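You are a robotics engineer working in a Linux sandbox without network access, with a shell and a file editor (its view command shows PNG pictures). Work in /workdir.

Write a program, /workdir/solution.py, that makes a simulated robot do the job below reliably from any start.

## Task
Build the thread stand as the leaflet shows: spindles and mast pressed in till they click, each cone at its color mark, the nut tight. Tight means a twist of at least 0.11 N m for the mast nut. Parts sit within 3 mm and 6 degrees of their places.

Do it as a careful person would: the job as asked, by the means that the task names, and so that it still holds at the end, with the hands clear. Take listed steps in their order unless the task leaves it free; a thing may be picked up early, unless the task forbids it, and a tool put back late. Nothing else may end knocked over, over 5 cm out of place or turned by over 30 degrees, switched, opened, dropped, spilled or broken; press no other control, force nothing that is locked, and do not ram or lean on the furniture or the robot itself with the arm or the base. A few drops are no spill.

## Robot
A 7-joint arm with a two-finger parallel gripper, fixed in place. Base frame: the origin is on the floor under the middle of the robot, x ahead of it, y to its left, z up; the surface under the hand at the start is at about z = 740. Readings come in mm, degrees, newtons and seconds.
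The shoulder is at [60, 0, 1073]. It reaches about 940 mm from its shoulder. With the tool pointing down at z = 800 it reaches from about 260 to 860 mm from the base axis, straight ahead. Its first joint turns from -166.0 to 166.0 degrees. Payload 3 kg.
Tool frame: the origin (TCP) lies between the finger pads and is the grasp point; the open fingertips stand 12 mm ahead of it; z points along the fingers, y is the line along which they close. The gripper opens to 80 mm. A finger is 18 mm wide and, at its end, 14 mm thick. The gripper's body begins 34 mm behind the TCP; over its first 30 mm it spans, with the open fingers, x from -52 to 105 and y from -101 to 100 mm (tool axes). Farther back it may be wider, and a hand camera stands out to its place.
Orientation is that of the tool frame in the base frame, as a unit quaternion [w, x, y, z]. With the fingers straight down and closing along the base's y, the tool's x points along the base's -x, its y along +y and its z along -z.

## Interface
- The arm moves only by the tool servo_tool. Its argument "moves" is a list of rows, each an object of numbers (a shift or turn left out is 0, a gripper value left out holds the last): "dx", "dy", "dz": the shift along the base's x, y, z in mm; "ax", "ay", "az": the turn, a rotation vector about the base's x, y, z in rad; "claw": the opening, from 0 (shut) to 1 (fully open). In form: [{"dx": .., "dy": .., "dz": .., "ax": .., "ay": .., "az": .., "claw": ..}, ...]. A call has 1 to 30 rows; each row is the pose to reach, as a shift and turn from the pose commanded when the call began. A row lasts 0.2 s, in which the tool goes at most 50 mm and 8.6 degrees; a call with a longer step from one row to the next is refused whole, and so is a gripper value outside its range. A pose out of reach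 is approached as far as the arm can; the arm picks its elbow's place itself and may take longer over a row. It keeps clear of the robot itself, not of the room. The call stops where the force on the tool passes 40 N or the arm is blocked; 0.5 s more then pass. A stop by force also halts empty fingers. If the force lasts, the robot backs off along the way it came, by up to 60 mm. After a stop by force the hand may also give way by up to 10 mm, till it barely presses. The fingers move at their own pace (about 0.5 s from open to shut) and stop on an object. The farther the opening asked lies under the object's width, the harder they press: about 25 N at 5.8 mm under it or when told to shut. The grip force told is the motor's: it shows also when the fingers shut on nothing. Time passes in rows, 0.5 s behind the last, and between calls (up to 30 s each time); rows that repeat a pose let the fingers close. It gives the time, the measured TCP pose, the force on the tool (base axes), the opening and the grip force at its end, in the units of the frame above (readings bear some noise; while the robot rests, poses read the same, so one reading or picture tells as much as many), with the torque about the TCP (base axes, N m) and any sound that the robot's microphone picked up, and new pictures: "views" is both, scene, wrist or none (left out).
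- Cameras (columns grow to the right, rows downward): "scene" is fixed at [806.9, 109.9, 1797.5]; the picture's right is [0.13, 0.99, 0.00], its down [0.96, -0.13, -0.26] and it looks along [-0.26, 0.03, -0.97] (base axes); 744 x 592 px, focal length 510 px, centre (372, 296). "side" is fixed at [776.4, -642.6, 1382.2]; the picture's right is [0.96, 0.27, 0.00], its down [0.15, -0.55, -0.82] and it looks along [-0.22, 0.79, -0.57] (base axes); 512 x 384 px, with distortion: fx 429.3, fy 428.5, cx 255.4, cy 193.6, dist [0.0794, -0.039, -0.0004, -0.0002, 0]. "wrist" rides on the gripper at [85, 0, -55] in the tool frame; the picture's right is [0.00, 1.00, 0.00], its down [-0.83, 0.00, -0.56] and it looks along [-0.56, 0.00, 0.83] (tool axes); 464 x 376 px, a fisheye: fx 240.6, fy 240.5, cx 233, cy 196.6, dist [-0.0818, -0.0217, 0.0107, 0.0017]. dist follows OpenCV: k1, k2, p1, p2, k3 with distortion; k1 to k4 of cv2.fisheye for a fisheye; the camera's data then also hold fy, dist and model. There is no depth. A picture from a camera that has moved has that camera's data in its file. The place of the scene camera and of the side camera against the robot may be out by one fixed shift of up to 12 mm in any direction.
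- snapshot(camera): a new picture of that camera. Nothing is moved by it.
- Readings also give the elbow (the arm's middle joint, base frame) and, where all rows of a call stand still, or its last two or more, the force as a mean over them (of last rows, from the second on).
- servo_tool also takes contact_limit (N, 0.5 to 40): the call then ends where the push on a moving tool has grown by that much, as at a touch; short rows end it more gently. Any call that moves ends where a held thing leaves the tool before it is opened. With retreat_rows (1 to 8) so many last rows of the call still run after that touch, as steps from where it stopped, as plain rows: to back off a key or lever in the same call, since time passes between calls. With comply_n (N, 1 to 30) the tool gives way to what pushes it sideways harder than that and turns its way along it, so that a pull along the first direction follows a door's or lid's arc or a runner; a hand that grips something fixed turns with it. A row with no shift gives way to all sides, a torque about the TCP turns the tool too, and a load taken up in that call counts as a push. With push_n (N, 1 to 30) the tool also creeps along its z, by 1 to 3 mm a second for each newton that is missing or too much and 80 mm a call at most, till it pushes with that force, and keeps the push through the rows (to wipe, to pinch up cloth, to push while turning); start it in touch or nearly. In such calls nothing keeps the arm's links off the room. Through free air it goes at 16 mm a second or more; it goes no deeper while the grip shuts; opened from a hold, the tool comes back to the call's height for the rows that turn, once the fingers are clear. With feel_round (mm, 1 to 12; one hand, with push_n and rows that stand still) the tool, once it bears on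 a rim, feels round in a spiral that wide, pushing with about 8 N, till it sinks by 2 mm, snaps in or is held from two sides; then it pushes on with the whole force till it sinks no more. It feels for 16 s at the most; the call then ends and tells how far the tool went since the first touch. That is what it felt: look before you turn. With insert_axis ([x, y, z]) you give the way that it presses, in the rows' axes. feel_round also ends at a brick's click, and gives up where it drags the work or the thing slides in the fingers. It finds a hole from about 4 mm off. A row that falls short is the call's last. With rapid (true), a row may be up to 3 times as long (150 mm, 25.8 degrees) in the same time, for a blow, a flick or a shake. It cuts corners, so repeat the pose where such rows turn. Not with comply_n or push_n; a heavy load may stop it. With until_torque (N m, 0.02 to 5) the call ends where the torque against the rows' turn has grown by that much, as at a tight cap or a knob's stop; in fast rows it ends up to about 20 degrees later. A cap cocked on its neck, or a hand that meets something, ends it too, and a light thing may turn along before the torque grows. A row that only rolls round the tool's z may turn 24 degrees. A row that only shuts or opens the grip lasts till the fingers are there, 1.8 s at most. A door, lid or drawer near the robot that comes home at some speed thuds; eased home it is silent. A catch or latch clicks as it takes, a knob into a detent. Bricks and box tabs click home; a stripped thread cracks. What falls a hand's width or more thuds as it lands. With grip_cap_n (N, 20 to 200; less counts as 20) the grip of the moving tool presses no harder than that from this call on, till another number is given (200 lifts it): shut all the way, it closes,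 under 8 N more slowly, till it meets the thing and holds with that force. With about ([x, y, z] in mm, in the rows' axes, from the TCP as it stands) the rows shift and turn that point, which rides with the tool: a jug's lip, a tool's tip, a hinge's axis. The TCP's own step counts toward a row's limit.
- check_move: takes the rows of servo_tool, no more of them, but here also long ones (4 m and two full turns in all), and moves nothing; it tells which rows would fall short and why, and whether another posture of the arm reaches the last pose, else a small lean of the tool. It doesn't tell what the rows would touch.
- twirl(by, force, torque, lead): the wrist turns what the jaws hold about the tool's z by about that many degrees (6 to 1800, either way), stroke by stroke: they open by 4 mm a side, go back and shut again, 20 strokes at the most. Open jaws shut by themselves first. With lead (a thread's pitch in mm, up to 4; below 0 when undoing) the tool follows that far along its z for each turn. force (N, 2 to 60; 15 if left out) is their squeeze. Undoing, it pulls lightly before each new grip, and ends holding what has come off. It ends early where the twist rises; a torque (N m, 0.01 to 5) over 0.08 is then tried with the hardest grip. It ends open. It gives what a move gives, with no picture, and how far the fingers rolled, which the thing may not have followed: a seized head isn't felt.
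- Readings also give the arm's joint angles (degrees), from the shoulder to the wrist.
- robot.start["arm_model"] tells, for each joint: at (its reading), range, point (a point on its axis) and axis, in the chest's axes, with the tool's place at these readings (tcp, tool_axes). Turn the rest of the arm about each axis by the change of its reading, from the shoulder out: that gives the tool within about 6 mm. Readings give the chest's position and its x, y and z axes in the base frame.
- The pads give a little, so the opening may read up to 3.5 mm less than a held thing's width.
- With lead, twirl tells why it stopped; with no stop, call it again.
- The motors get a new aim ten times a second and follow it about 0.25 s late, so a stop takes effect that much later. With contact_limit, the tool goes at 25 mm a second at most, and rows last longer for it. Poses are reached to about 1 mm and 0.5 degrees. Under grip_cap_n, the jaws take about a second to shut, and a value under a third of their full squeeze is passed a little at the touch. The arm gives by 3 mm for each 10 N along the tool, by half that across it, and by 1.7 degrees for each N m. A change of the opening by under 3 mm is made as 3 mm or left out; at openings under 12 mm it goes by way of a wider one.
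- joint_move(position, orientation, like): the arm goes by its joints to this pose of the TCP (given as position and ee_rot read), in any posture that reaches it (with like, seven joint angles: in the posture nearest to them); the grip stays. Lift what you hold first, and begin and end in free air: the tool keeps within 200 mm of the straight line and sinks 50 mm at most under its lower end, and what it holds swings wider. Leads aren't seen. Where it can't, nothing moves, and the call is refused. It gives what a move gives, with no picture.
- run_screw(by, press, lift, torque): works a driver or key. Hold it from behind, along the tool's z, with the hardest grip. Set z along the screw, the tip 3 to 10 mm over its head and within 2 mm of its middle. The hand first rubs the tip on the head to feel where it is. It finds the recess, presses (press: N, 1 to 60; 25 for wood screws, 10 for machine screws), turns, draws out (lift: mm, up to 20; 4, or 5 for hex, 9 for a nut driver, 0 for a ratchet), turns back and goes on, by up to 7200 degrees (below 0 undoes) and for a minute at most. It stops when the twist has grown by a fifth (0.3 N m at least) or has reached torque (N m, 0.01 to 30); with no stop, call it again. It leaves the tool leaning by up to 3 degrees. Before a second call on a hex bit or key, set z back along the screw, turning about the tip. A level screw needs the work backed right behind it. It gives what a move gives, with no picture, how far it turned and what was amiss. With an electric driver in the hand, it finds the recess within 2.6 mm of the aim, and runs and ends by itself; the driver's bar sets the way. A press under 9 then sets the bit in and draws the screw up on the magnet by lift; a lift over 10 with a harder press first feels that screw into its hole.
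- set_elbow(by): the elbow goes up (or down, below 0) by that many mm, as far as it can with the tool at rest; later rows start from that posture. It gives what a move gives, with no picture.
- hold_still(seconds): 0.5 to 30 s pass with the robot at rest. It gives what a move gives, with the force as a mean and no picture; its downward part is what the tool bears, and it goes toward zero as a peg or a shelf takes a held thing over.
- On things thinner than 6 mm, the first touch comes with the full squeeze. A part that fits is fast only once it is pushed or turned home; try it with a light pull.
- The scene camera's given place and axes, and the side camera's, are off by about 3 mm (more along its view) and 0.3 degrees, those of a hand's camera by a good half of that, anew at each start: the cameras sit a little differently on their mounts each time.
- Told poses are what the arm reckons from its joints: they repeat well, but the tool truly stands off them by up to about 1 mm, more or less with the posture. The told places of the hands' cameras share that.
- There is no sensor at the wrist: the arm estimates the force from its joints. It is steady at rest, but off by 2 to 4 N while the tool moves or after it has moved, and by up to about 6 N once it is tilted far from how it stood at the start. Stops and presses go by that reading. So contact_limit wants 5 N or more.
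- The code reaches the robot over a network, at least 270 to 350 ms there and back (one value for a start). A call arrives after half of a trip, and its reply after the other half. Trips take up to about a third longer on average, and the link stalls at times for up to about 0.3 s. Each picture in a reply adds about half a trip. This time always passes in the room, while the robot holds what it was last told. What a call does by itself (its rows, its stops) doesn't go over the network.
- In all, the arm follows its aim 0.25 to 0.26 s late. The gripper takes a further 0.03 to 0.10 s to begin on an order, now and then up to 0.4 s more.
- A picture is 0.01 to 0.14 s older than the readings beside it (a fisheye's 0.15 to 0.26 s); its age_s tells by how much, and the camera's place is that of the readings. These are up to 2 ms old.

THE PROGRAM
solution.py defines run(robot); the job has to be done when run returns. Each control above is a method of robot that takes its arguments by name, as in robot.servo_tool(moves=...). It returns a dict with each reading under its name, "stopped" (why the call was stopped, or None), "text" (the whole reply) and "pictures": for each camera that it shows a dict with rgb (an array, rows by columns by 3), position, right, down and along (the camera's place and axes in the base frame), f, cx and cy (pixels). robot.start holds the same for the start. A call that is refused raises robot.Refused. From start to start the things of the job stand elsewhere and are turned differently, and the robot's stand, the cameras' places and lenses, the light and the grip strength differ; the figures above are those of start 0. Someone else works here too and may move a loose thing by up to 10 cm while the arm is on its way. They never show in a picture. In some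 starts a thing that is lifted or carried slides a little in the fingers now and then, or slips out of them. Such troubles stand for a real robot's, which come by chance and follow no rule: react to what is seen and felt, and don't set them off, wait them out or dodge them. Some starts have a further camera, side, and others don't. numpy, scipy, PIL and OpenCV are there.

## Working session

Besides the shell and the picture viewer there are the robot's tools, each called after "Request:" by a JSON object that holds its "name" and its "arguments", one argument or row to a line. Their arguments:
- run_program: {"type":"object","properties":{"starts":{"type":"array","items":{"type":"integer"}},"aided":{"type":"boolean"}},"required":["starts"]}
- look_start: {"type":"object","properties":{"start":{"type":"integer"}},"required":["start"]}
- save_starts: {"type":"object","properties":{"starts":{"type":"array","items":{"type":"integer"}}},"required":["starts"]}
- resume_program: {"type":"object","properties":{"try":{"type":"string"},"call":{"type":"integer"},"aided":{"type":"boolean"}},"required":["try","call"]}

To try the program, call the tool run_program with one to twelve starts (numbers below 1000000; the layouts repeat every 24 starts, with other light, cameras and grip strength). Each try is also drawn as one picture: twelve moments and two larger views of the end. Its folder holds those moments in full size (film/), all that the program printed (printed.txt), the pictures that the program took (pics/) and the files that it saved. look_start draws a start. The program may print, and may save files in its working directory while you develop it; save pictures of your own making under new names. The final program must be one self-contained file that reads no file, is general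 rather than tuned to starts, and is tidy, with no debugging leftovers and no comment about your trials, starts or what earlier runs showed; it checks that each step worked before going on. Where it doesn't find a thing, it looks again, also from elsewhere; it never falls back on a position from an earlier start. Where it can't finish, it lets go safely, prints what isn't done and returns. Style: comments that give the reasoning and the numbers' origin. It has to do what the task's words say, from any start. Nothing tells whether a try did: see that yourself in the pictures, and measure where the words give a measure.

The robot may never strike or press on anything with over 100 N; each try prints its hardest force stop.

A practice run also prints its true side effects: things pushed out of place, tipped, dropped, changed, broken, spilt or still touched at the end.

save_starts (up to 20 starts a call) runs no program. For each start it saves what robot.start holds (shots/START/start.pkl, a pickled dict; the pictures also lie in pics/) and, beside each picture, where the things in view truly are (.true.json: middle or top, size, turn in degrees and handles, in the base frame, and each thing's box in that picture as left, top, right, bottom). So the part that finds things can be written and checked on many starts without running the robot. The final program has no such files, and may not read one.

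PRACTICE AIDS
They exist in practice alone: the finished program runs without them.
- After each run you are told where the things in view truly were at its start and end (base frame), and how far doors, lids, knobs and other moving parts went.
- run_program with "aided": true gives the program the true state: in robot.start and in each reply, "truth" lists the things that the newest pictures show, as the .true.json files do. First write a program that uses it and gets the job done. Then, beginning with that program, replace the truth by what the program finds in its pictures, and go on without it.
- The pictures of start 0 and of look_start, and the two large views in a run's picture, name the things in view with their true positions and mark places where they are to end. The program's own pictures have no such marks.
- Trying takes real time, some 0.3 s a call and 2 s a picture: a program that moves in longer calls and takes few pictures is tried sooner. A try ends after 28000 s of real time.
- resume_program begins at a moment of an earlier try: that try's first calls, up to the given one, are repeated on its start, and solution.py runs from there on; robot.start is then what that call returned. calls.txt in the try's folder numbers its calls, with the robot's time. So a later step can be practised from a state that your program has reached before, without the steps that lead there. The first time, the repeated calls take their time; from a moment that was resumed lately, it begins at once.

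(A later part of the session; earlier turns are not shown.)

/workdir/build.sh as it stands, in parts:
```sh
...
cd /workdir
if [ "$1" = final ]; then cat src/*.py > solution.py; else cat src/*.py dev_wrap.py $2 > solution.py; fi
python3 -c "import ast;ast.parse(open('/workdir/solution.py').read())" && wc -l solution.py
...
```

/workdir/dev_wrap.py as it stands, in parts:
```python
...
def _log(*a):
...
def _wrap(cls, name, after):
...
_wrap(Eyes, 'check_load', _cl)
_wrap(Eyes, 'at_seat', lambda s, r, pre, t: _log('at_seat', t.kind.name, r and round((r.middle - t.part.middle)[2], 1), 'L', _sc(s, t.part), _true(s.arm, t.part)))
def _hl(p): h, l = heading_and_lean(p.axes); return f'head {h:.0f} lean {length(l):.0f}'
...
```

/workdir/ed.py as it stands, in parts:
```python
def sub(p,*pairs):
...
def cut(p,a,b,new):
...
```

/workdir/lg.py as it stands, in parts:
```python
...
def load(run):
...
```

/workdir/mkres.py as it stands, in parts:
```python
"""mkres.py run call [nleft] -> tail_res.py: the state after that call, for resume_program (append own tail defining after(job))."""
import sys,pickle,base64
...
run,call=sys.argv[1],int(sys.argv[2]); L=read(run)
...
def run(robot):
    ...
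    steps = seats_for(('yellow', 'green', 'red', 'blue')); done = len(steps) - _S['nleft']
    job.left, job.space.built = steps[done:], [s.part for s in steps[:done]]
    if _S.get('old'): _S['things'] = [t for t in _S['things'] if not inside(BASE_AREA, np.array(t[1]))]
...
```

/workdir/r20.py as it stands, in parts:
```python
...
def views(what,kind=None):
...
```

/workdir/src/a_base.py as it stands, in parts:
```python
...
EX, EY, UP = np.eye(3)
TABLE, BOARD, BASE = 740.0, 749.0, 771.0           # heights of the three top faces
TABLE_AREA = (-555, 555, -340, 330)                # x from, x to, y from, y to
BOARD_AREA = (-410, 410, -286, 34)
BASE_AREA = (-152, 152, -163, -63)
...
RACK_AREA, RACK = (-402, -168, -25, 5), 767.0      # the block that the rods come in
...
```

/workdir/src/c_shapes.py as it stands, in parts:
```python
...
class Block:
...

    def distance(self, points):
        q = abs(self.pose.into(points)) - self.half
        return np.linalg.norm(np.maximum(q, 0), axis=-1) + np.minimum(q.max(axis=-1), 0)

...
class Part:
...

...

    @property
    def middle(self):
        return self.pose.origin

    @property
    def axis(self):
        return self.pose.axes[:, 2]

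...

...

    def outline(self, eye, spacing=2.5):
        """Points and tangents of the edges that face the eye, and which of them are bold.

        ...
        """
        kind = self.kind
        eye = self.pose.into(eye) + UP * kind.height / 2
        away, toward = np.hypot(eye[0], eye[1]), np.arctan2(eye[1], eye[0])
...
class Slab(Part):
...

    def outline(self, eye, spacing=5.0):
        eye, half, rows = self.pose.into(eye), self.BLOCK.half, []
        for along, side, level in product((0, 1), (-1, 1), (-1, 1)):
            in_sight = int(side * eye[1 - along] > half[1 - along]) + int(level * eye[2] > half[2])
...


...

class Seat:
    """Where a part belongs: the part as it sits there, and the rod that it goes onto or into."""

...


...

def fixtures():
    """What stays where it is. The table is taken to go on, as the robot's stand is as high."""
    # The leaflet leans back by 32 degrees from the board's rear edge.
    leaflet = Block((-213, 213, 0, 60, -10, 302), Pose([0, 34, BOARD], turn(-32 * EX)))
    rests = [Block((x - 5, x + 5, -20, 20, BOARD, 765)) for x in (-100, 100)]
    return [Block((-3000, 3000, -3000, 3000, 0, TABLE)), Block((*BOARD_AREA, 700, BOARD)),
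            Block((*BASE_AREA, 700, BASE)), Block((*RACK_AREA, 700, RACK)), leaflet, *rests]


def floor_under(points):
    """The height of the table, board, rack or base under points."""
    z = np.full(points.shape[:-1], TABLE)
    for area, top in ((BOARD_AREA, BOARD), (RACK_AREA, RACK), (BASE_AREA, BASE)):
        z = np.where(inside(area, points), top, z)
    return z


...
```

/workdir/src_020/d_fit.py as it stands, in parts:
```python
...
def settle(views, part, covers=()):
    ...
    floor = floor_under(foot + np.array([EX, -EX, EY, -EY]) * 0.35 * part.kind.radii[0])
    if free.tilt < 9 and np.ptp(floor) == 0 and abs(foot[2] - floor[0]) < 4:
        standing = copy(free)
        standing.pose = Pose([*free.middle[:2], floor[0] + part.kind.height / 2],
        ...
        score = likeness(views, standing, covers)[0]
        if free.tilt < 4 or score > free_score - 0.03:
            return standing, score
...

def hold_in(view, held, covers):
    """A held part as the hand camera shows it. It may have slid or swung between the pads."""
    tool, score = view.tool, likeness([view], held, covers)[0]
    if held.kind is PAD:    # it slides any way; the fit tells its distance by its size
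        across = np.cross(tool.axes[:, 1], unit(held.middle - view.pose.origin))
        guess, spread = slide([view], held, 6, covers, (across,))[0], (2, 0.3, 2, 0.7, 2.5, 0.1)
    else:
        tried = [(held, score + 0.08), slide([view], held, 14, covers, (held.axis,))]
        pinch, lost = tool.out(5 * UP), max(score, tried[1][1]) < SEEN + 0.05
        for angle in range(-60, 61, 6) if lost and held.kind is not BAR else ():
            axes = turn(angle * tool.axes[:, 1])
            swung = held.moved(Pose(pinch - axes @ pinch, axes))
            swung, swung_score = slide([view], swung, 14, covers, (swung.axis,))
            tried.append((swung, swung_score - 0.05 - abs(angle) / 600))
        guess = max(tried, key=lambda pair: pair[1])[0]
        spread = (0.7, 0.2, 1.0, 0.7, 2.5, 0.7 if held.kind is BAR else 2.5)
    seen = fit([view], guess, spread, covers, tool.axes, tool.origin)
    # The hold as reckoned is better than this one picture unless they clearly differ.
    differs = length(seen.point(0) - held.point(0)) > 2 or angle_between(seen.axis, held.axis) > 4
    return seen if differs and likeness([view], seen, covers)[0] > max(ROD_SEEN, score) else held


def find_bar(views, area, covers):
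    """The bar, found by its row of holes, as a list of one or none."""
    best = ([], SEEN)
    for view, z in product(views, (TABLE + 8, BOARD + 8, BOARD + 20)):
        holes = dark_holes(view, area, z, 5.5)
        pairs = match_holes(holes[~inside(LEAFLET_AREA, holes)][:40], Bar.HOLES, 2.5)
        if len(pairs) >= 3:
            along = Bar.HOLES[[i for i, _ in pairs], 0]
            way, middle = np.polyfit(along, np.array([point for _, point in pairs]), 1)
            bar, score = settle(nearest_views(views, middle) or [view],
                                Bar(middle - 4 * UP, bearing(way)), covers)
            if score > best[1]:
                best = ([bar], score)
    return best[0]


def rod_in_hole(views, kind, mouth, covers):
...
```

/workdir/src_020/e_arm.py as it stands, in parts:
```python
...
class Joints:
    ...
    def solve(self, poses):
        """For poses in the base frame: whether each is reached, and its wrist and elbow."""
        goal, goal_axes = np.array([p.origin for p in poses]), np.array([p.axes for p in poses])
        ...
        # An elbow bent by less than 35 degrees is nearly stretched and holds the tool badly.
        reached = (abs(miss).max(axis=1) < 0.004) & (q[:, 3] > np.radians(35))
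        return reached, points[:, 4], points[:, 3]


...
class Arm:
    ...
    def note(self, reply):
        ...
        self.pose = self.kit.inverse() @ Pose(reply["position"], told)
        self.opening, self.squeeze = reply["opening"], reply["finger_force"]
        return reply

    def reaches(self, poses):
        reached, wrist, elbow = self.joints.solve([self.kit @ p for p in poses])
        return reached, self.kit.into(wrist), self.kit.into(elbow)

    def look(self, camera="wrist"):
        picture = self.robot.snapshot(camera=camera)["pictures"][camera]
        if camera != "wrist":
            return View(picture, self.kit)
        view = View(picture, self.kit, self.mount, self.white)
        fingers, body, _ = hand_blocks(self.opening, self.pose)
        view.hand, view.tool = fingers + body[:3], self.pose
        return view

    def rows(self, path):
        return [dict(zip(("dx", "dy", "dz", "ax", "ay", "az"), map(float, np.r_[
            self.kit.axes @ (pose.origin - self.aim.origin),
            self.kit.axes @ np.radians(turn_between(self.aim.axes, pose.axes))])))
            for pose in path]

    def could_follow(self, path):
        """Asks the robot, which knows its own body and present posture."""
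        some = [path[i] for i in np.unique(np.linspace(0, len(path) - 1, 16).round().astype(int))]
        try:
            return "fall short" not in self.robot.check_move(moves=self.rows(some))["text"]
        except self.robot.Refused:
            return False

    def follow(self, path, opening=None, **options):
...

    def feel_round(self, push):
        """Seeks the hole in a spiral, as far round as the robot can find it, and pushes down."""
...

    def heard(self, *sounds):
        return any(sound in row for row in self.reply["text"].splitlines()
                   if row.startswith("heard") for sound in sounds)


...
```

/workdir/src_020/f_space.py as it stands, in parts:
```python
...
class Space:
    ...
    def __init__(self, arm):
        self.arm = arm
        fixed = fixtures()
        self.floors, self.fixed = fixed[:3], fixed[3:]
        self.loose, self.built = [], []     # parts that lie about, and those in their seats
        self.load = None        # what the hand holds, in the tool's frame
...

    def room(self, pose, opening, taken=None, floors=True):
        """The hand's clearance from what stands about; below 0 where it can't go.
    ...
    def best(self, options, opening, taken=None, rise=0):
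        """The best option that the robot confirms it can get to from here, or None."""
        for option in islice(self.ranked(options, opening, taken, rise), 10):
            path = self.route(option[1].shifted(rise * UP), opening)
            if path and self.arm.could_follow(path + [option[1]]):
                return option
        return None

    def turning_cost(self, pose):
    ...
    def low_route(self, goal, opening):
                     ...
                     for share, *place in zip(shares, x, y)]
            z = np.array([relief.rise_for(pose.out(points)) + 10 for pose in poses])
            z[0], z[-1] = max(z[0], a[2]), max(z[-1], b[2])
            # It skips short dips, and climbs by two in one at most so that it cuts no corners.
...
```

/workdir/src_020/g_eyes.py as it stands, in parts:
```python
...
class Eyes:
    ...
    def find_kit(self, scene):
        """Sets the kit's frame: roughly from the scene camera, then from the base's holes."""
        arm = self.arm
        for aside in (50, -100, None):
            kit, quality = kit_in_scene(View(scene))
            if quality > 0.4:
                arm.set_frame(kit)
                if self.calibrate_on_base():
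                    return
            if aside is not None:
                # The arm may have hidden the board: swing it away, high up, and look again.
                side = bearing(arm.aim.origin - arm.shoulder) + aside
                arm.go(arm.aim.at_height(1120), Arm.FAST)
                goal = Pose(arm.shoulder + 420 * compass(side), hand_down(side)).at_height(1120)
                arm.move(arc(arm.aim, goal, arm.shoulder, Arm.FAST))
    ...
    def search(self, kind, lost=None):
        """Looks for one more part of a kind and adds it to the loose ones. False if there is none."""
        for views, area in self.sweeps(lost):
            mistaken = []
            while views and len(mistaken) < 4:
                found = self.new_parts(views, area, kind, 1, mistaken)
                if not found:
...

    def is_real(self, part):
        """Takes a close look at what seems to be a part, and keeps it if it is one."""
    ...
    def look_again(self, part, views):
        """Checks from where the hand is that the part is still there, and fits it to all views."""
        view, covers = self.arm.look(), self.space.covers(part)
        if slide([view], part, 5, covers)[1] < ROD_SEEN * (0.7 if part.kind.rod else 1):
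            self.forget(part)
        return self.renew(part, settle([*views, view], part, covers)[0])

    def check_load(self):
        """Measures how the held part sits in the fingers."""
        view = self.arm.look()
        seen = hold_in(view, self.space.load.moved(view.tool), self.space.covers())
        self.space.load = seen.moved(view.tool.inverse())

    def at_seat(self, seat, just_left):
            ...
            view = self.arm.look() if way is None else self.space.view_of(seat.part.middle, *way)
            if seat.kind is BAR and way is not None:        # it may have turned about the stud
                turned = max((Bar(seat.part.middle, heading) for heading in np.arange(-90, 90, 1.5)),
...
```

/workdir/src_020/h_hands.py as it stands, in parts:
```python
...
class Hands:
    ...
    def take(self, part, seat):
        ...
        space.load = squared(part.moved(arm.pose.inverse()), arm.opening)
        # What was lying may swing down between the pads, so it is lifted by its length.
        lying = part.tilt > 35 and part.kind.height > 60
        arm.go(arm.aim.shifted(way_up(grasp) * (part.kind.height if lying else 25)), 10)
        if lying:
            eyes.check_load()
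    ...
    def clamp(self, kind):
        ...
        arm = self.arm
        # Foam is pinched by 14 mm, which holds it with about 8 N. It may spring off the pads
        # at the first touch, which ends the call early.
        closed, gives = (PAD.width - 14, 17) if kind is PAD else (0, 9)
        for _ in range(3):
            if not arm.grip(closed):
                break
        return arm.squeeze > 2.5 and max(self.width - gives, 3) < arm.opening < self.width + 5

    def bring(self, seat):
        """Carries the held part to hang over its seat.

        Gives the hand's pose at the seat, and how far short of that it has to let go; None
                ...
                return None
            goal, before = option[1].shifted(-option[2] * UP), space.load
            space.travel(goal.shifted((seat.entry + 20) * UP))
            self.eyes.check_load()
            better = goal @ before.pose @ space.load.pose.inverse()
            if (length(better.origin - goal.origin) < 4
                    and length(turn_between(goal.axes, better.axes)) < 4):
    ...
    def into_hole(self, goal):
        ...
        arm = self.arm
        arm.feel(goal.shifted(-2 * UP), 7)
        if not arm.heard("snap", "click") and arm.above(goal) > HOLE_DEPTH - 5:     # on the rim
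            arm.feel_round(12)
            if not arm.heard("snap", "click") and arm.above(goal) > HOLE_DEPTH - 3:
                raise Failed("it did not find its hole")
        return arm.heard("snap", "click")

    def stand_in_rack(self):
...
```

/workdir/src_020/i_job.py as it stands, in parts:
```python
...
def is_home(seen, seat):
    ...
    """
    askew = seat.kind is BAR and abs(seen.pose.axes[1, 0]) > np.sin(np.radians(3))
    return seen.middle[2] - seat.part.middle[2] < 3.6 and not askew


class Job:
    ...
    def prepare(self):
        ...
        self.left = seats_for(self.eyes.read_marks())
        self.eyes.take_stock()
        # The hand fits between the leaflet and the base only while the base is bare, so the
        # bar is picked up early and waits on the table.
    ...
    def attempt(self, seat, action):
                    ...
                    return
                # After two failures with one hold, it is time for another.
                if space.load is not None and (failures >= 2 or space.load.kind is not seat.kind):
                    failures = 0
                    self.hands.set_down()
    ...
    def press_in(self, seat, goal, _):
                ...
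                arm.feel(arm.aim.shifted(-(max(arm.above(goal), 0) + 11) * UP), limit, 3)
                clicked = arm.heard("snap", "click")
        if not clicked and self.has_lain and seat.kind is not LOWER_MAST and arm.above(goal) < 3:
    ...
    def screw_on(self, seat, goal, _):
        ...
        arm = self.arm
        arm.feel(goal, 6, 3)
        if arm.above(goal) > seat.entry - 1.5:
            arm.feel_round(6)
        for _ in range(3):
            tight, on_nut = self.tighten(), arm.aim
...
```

```bash
cd /workdir && cat > /tmp/e.py <<'EOF'
from ed import *
sub('src/a_base.py',("BOARD_AREA = (-410, 410, -286, 34)","BOARD_AREA = (-410, 410, -285, 35)"))
sub('src/c_shapes.py',
('''    def outline(self, eye, spacing=5.0):
        eye, half, rows = self.pose.into(eye), self.BLOCK.half, []
''','''    def outline(self, eye):
        eye, half, spacing, rows = self.pose.into(eye), self.BLOCK.half, self.extent / 26, []
'''),
('''    def outline(self, eye, spacing=2.5):''','''    def outline(self, eye):'''),
('''        kind = self.kind
        eye = self.pose.into(eye) + UP''','''        kind, spacing = self.kind, 2.5
        eye = self.pose.into(eye) + UP'''),
('''    def distance(self, points):
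        q = self.pose.into(points)
        half = self.kind.height / 2''','''    def turned(self, vector, pivot):
        axes = turn(vector)
        return self.moved(Pose(pivot - axes @ pivot, axes))

    def distance(self, points):
        q = self.pose.into(points)
        half = self.kind.height / 2'''),
('''class Seat:''','''class Board(Slab):
    """The board that the kit is laid out on, with the holes of its rack. It lies loose, too."""

    PLACE = np.array([0.0, -125.2, (TABLE + BOARD) / 2])
    KIND = Kind("board", None, [(0, 160), (9, 160)], (0, 0), None)
    BLOCK, CORNER = Block((-409.4, 409.4, -159.7, 159.7, -4.5, 4.5)), 8
    HOLES, RADII = RACK_HOLES - PLACE, [4.25] * 6


class Seat:'''))
cut('src/c_shapes.py','def fixtures():','def floor_under','''def fixtures():
    """What isn't handled: (the floors, the leaflet, what is fixed to the board).

    The table is taken to go on, as the robot's stand is as high.
    """
    floors = [Block((-3000, 3000, -3000, 3000, 0, TABLE)), Block((*BOARD_AREA, 700, BOARD)),
              Block((*BASE_AREA, 700, BASE))]
    # The leaflet leans back by 32 degrees from the board's rear edge.
    leaflet = Block((-213, 213, 0, 60, -10, 302), Pose([0, 34, BOARD], turn(-32 * EX)))
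    rests = [Block((x - 5, x + 5, -20, 20, BOARD, 765)) for x in (-100, 100)]
    return floors, leaflet, [Block((*RACK_AREA, 700, RACK)), *rests]


''')
sub('src/d_fit.py',
('''    if free.tilt < 9 and np.ptp(floor) == 0 and abs(foot[2] - floor[0]) < 4:
''','''    gap = abs(foot[2] - floor[0])       # one picture from above may be out by 7 mm in this
    if free.tilt < 9 and np.ptp(floor) == 0 and gap < 8:
'''),
("        if free.tilt < 4 or score > free_score - 0.03:","        if (free.tilt < 4 and gap < 4) or score > free_score - 0.03:"))
cut('src/d_fit.py','def hold_in(','def find_bar(','''def hold_in(view, held, covers):
    """A held part as the hand camera shows it. It may have slid or swung between the pads."""
    tool, score = view.tool, likeness([view], held, covers)[0]

    def slid(part):
        if part.kind is PAD:    # it slides any way, but only the way across the picture shows
            way = np.cross(tool.axes[:, 1], unit(part.middle - view.pose.origin))
            return slide([view], part, 6, covers, (way,))
        return slide([view], part, 14, covers, (part.axis,))

    tried = [(held, score + 0.08), slid(held)]
    if max(score, tried[1][1]) < SEEN + 0.05 and held.kind is not BAR:
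        for angle in range(-60, 61, 6):
            swung, swung_score = slid(held.turned(angle * tool.axes[:, 1], tool.out(5 * UP)))
            tried.append((swung, swung_score - 0.05 - abs(angle) / 600))
    seen = max(tried, key=lambda pair: pair[1])[0]
    if held.kind is not PAD:    # pinched foam has no shape that is exact enough to fit
        spread = (0.7, 0.2, 1.0, 0.7, 2.5, 0.7 if held.kind is BAR else 2.5)
        seen = fit([view], seen, spread, covers, tool.axes, tool.origin)
    # The hold as reckoned is better than this one picture unless they clearly differ.
    differs = length(seen.point(0) - held.point(0)) > 2 or angle_between(seen.axis, held.axis) > 4
    return seen if differs and likeness([view], seen, covers)[0] > max(ROD_SEEN, score) else held


def dragged(views, slab, covers):
    """The motion by which the base or the board has slid from its known place, or None."""
    before, guess = likeness(views, slab, covers)[0], slab
    if before < SEEN:
        guess = max((slide(views, slab.turned(angle * UP, slab.middle), 26, covers)
                     for angle in np.arange(-4.5, 5, 1.5)), key=lambda pair: pair[1])[0]
    seen = fit(views, guess, (2, 2, 0.01, 0.01, 0.01, 1), covers)
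    # A fit gains up to 0.06 on a slab that hasn't moved, and 0.13 for a slide of 3 mm.
    if likeness(views, seen, covers)[0] > max(before + 0.08, SEEN):
        return seen.pose @ slab.pose.inverse()
    return None


''')
sub('src/e_arm.py',
('''        """For poses in the base frame: whether each is reached, and its wrist and elbow."""''',
 '''        """For poses in the base frame: whether each is reached, and with which joint angles."""'''),
('''        reached = (abs(miss).max(axis=1) < 0.004) & (q[:, 3] > np.radians(35))
        return reached, points[:, 4], points[:, 3]
''','''        return (abs(miss).max(axis=1) < 0.004) & (q[:, 3] > np.radians(35)), q
'''),
('''        self.opening, self.squeeze = reply["opening"], reply["finger_force"]
''','''        self.opening, self.squeeze = reply["opening"], reply["finger_force"]
        self.angles = np.array(reply["joint angles"], float)
'''),
('''    def reaches(self, poses):
        reached, wrist, elbow = self.joints.solve([self.kit @ p for p in poses])
        return reached, self.kit.into(wrist), self.kit.into(elbow)
''','''    def reaches(self, poses):
        """Whether each pose is reached, and where the wrist and the elbow then are."""
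        reached, angles = self.joints.solve([self.kit @ p for p in poses])
        points = self.kit.into(self.joints.forward(angles)[0])
        return reached, points[:, 4], points[:, 3]

    @property
    def wound_up(self):
        """Whether the wrist has come near or through its straight position (joint 6 at 0).

        There joints 5 and 7 swing far round, and rows may not get them back.
        """
        return abs(self.angles[4]) > 70 or self.angles[5] < 15

    def joint_path(self, goal):
        """The tool's poses as the joints go evenly to their plain posture at the goal."""
        angles = np.linspace(np.radians(self.angles), self.joints.solve([self.kit @ goal])[1][0], 20)
        return [self.kit.inverse() @ Pose(*pose) for pose in zip(*self.joints.forward(angles)[2:])]

    def go_by_joints(self, goal):
        told = self.kit @ goal
        self.note(self.robot.joint_move(
            position=told.origin.tolist(),
            orientation=np.roll(Rotation.from_matrix(told.axes).as_quat(), 1).tolist(),
            like=np.degrees(self.joints.solve([told])[1][0]).tolist()))
        self.aim = self.pose
'''),
('''    def feel_round(self, push):''','''    def lower(self, goal, limit, enough, speed=SLOW):
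        """Feels its way down till it is within enough of the goal. False if something bears it up.

        A mere brush stops the arm, too, so it goes on for as long as it gains.
        """
        gained = np.inf
        while self.above(goal) > enough and gained > 1.5:
            before = self.above(goal)
            self.feel(goal, limit, speed)
            gained = before - self.above(goal)
        return self.above(goal) <= enough

    def feel_round(self, push):'''))
sub('src/f_space.py',
('''        fixed = fixtures()
        self.floors, self.fixed = fixed[:3], fixed[3:]
''','''        self.floors, self.leaflet, on_board = fixtures()
        self.fixed = [self.leaflet, *on_board]
        self.base = Base(Base.PLACE)
        self.stand = []         # the parts as they are to sit on the base
'''),
('''    def room(self, pose,''','''    def move_stand(self, motion):
        for thing in [self.base, self.floors[2], *self.stand]:
            thing.pose = motion @ thing.pose

    def room(self, pose,'''),
('''        for option in islice(self.ranked(options, opening, taken, rise), 10):
            path = self.route(option[1].shifted(rise * UP), opening)
            if path and self.arm.could_follow(path + [option[1]]):
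                return option
        return None
''','''        for may_unwind in (True, False):
            option = None
            for option in islice(self.ranked(options, opening, taken, rise), 10):
                path = self.route(option[1].shifted(rise * UP), opening)
                if path and self.arm.could_follow(path + [option[1]]):
                    return option
            if not (option and may_unwind and self.arm.wound_up and self.unwind()):
                break
        return None

    def resting_pose(self, away=400, twist=0):
        """A pose high over the table in the arm's present direction, the fingers down."""
        shoulder = self.arm.shoulder
        side = bearing(self.arm.aim.origin - shoulder)
        return Pose(shoulder + away * compass(side), hand_down(side + twist)).at_height(1120)

    def unwind(self):
        """Rises as far as it can and frees the wrist by a move of the joints. True if it could."""
        arm = self.arm
        rises = (line(arm.aim, arm.aim.at_height(z), Arm.CAREFUL)
                 for z in np.arange(1100, arm.aim.origin[2], -50))
        arm.follow(next(filter(arm.could_follow, rises), []))

        def room_to(goal):
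            return min(self.room(pose, arm.opening) for pose in arm.joint_path(goal)[1:])

        goals = [self.resting_pose(*way) for way in product((400, 500, 330), (0, 60, 120, -60))]
        for goal in filter(lambda goal: room_to(goal) > 0, sorted(goals, key=room_to, reverse=True)):
            with suppress(arm.robot.Refused):
                arm.go_by_joints(goal)
                return True
        return False
'''),
('''            z = np.array([relief.rise_for(pose.out(points)) + 10 for pose in poses])
''','''            # 18 mm leave room for the load to slide in the fingers.
            z = np.array([relief.rise_for(pose.out(points)) + 18 for pose in poses])
'''))
sub('src/g_eyes.py',
('''        for views, area in self.sweeps(lost):
            mistaken = []
''','''        for views, area in self.sweeps(lost):
            self.follow_board(views)
            mistaken = []
'''),
('''    def is_real(self, part):''','''    def follow_board(self, views):
        """Moves the kit's frame along with the board if that has been dragged."""
        space = self.space
        motion = dragged(views, Board(Board.PLACE), space.covers())
        if motion is not None:
            self.arm.set_frame(self.arm.kit @ motion)
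            off_board = [part for part in space.loose if not inside(BOARD_AREA, part.middle)]
            hands = [block for view in views for block in view.hand]
            for thing in [space.leaflet, *off_board, *views, *hands]:
                thing.pose = motion.inverse() @ thing.pose
            space.move_stand(Base(Base.PLACE).pose @ space.base.pose.inverse())

    def follow_base(self, view, part):
        """Moves the seats along with the base, which feeling for a hole can drag.

        The part is the one in work, which hides some of it.
        """
        motion = dragged([view], self.space.base, [*self.space.covers(), part])
        if motion is not None:
            self.space.move_stand(motion)

    def is_real(self, part):'''),
('''        view, covers = self.arm.look(), self.space.covers(part)
        if slide([view], part, 5, covers)[1] < ROD_SEEN * (0.7 if part.kind.rod else 1):
            self.forget(part)
        return self.renew(part, settle([*views, view], part, covers)[0])
''','''        view, covers = self.arm.look(), self.space.covers(part)
        # The first picture has told its direction better than its distance.
        sight = unit(part.middle - views[0].pose.origin)
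        seen = slide([*views, view], part, 9, covers, (sight,))[0]
        if slide([view], seen, 5, covers)[1] < ROD_SEEN * (0.7 if part.kind.rod else 1):
            self.forget(part)
        return self.renew(part, settle([*views, view], seen, covers)[0])
'''),
('''        """Measures how the held part sits in the fingers."""
        view = self.arm.look()
        seen = hold_in(view, self.space.load.moved(view.tool), self.space.covers())
        self.space.load = seen.moved(view.tool.inverse())
''','''        """Measures how the held part sits in the fingers. Gives the view, and the part in it."""
        view = self.arm.look()
        seen = hold_in(view, self.space.load.moved(view.tool), self.space.covers())
        self.space.load = seen.moved(view.tool.inverse())
        return view, seen
'''),
('''            if seat.kind is BAR and way is not None:''','''            self.follow_base(view, seat.part)
            if seat.kind is BAR and way is not None:'''))
sub('src/h_hands.py',
('''        # What was lying may swing down between the pads, so it is lifted by its length.
        lying = part.tilt > 35 and part.kind.height > 60
        arm.go(arm.aim.shifted(way_up(grasp) * (part.kind.height if lying else 25)), 10)
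''','''        # What was lying may swing down between the pads, so it is lifted by its length. A rod
        # has to leave its hole even if it slides through the pads, or it would drag the board.
        lying = part.tilt > 35 and part.kind.height > 60
        lift = part.kind.height if lying else 45 if part.kind.rod else 25
        arm.go(arm.aim.shifted(lift * way_up(grasp)), 10)
'''),
('''        arm = self.arm
        # Foam is pinched by 14 mm, which holds it with about 8 N. It may spring off the pads
        # at the first touch, which ends the call early.
        closed, gives = (PAD.width - 14, 17) if kind is PAD else (0, 9)
        for _ in range(3):
            if not arm.grip(closed):
                break
        return arm.squeeze > 2.5 and max(self.width - gives, 3) < arm.opening < self.width + 5
''','''        # Foam is pinched by 14 mm, which holds it with about 8 N. It may spring off the pads
        # at the first touch, which ends the call early.
        for _ in range(3):
            if not self.arm.grip(PAD.width - 14 if kind is PAD else 0):
                break
        return self.holds(kind)

    def holds(self, kind):
        least = max(self.width - (17 if kind is PAD else 9), 3)
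        return self.arm.squeeze > 2.5 and least < self.arm.opening < self.width + 5
'''),
('''            goal, before = option[1].shifted(-option[2] * UP), space.load
            space.travel(goal.shifted((seat.entry + 20) * UP))
            self.eyes.check_load()
            better = goal @ before.pose @ space.load.pose.inverse()
''','''            goal = option[1].shifted(-option[2] * UP)
            spin = seat.part.pose.inverse() @ goal @ space.load.pose
            space.travel(goal.shifted((seat.entry + 20) * UP))
            if not self.holds(seat.kind):
                raise Slipped("the fingers are empty")
            self.eyes.follow_base(*self.eyes.check_load())
            better = seat.part.pose @ spin @ space.load.pose.inverse()
'''),
('''        arm.feel(goal.shifted(-2 * UP), 7)
        if not arm.heard("snap", "click") and arm.above(goal) > HOLE_DEPTH - 5:     # on the rim
            arm.feel_round(12)
            if not arm.heard("snap", "click") and arm.above(goal) > HOLE_DEPTH - 3:
                raise Failed("it did not find its hole")
        return arm.heard("snap", "click")
''','''        if not arm.lower(goal.shifted(-2 * UP), 7, HOLE_DEPTH - 3) and not arm.clicked:
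            arm.feel_round(12)
            if not arm.clicked and arm.above(goal) > HOLE_DEPTH - 3:
                raise Failed("it did not find its hole")
        return arm.clicked
'''))
sub('src/e_arm.py',('''    def heard(self, *sounds):
        return any(sound in row for row in self.reply["text"].splitlines()
                   if row.startswith("heard") for sound in sounds)
''','''    @property
    def clicked(self):
        """Whether a catch was heard to take during the last call."""
        return any(sound in row for row in self.reply["text"].splitlines()
                   if row.startswith("heard") for sound in ("snap", "click"))
'''))
sub('src/i_job.py',
('''    askew = seat.kind is BAR and abs(seen.pose.axes[1, 0]) > np.sin(np.radians(3))
    return seen.middle[2] - seat.part.middle[2] < 3.6 and not askew
''','''    askew = abs(seen.pose.axes[:, 0] @ seat.part.pose.axes[:, 1]) > np.sin(np.radians(3))
    return seen.middle[2] - seat.part.middle[2] < 3.6 and not (seat.kind is BAR and askew)
'''),
('''        self.eyes.take_stock()
''','''        self.space.stand = [seat.part for seat in self.left]
        self.eyes.take_stock()
'''),
('''                # After two failures with one hold, it is time for another.
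                if space.load is not None and (failures >= 2 or space.load.kind is not seat.kind):
''','''                # A hold gets two tries, but one on foam, which gives way in the fingers, only one.
                spent = failures >= (1 if seat.kind is PAD else 2)
                if space.load is not None and (spent or space.load.kind is not seat.kind):
'''),
('''clicked = arm.heard("snap", "click")''','''clicked = arm.clicked'''),
('''        arm = self.arm
        # The rod has to widen the hole of a pinched pad.
        limit = 9 if seat.kind is PAD else 6
        if arm.feel(goal.shifted(short * UP), limit, 5) and arm.above(goal) > short + 4:
            arm.feel_round(8)
            if arm.above(goal) > short + 2:
                arm.feel(arm.aim.at_height(goal.origin[2] + short), 9)
            if arm.above(goal) > short + 5:
                raise Failed("it did not go on")
''','''        arm, goal = self.arm, goal.shifted(short * UP)
        # The rod has to widen the hole of a pinched pad, which would only tip if it felt round.
        down = arm.lower(goal, 9 if seat.kind is PAD else 6, 4, 5)
        if not down and seat.kind is not PAD:
            arm.feel_round(8)
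            down = arm.lower(arm.aim.at_height(goal.origin[2]), 9, 5)
        if not down:
            raise Failed("it did not go on")
'''),
('''        arm.feel(goal, 6, 3)
        if arm.above(goal) > seat.entry - 1.5:
            arm.feel_round(6)
''','''        if not arm.lower(goal, 6, seat.entry - 1.5, 3):      # the stud's thread begins 2.5 mm down
            arm.feel_round(6)
'''),
('''            side = bearing(arm.aim.origin - arm.shoulder)
            space.travel(Pose(arm.shoulder + 400 * compass(side), hand_down(side)).at_height(1120))
''','''            if not (arm.wound_up and space.unwind()):
                space.travel(space.resting_pose())
'''))
sub('dev_wrap.py',
('''_wrap(Eyes, 'at_seat', lambda s, r, pre, t:''','''_dragged = dragged
def dragged(views, slab, covers):
    m = _dragged(views, slab, covers)
    if m is not None: _log('DRAGGED', slab.kind.name, m.out(slab.middle) - slab.middle, round(bearing(m.axes[:, 0]), 1))
    return m
_wrap(Space, 'unwind', lambda s, r, pre: _log('UNWIND', r, s.arm.angles))
_wrap(Eyes, 'at_seat', lambda s, r, pre, t:'''))
sub('mkres.py',("    job.left, job.space.built =","    job.space.stand = [s.part for s in steps]\n    job.left, job.space.built ="))
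EOF
python3 - < /tmp/e.py; grep -n "fixtures()" *.py | grep -v solution; ./build.sh dev
```

```text
odd.py:10:    known=fixtures()[2:]+[t for t in vs[0].things if not(t.kind is kind and length(t.middle-at)<15)]
t.py:11:    V=load(s); S=[v for v in V if v.name in('survey','marks')]; t=time.process_time(); known=fixtures()[2:]+[Part.standing(SPINDLE,[x,-10,749]) for x in (-385,-345,-305,-265)]+[Part.standing(LOWER_MAST,[-225,-10,751]),Part.standing(UPPER_MAST,[-185,-10,751])]
t3.py:2:bar=Bar([0,0,765.]); fx=fixtures()
2662 solution.py
```

```bash
cd /workdir && ls src && wc -l src/*.py && cat build.sh
```

```text
a_base.py
b_view.py
c_shapes.py
d_fit.py
e_arm.py
f_space.py
g_eyes.py
h_hands.py
i_job.py
z_run.py
   149 src/a_base.py
   201 src/b_view.py
   277 src/c_shapes.py
   454 src/d_fit.py
   279 src/e_arm.py
   254 src/f_space.py
   265 src/g_eyes.py
   436 src/h_hands.py
   246 src/i_job.py
     4 src/z_run.py
  2565 total
#!/bin/bash
# build.sh final | build.sh dev [tail.py]
cd /workdir
if [ "$1" = final ]; then cat src/*.py > solution.py; else cat src/*.py dev_wrap.py $2 > solution.py; fi
python3 -c "import ast;ast.parse(open('/workdir/solution.py').read())" && wc -l solution.py
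python3 -m pyflakes solution.py 2>/dev/null
```

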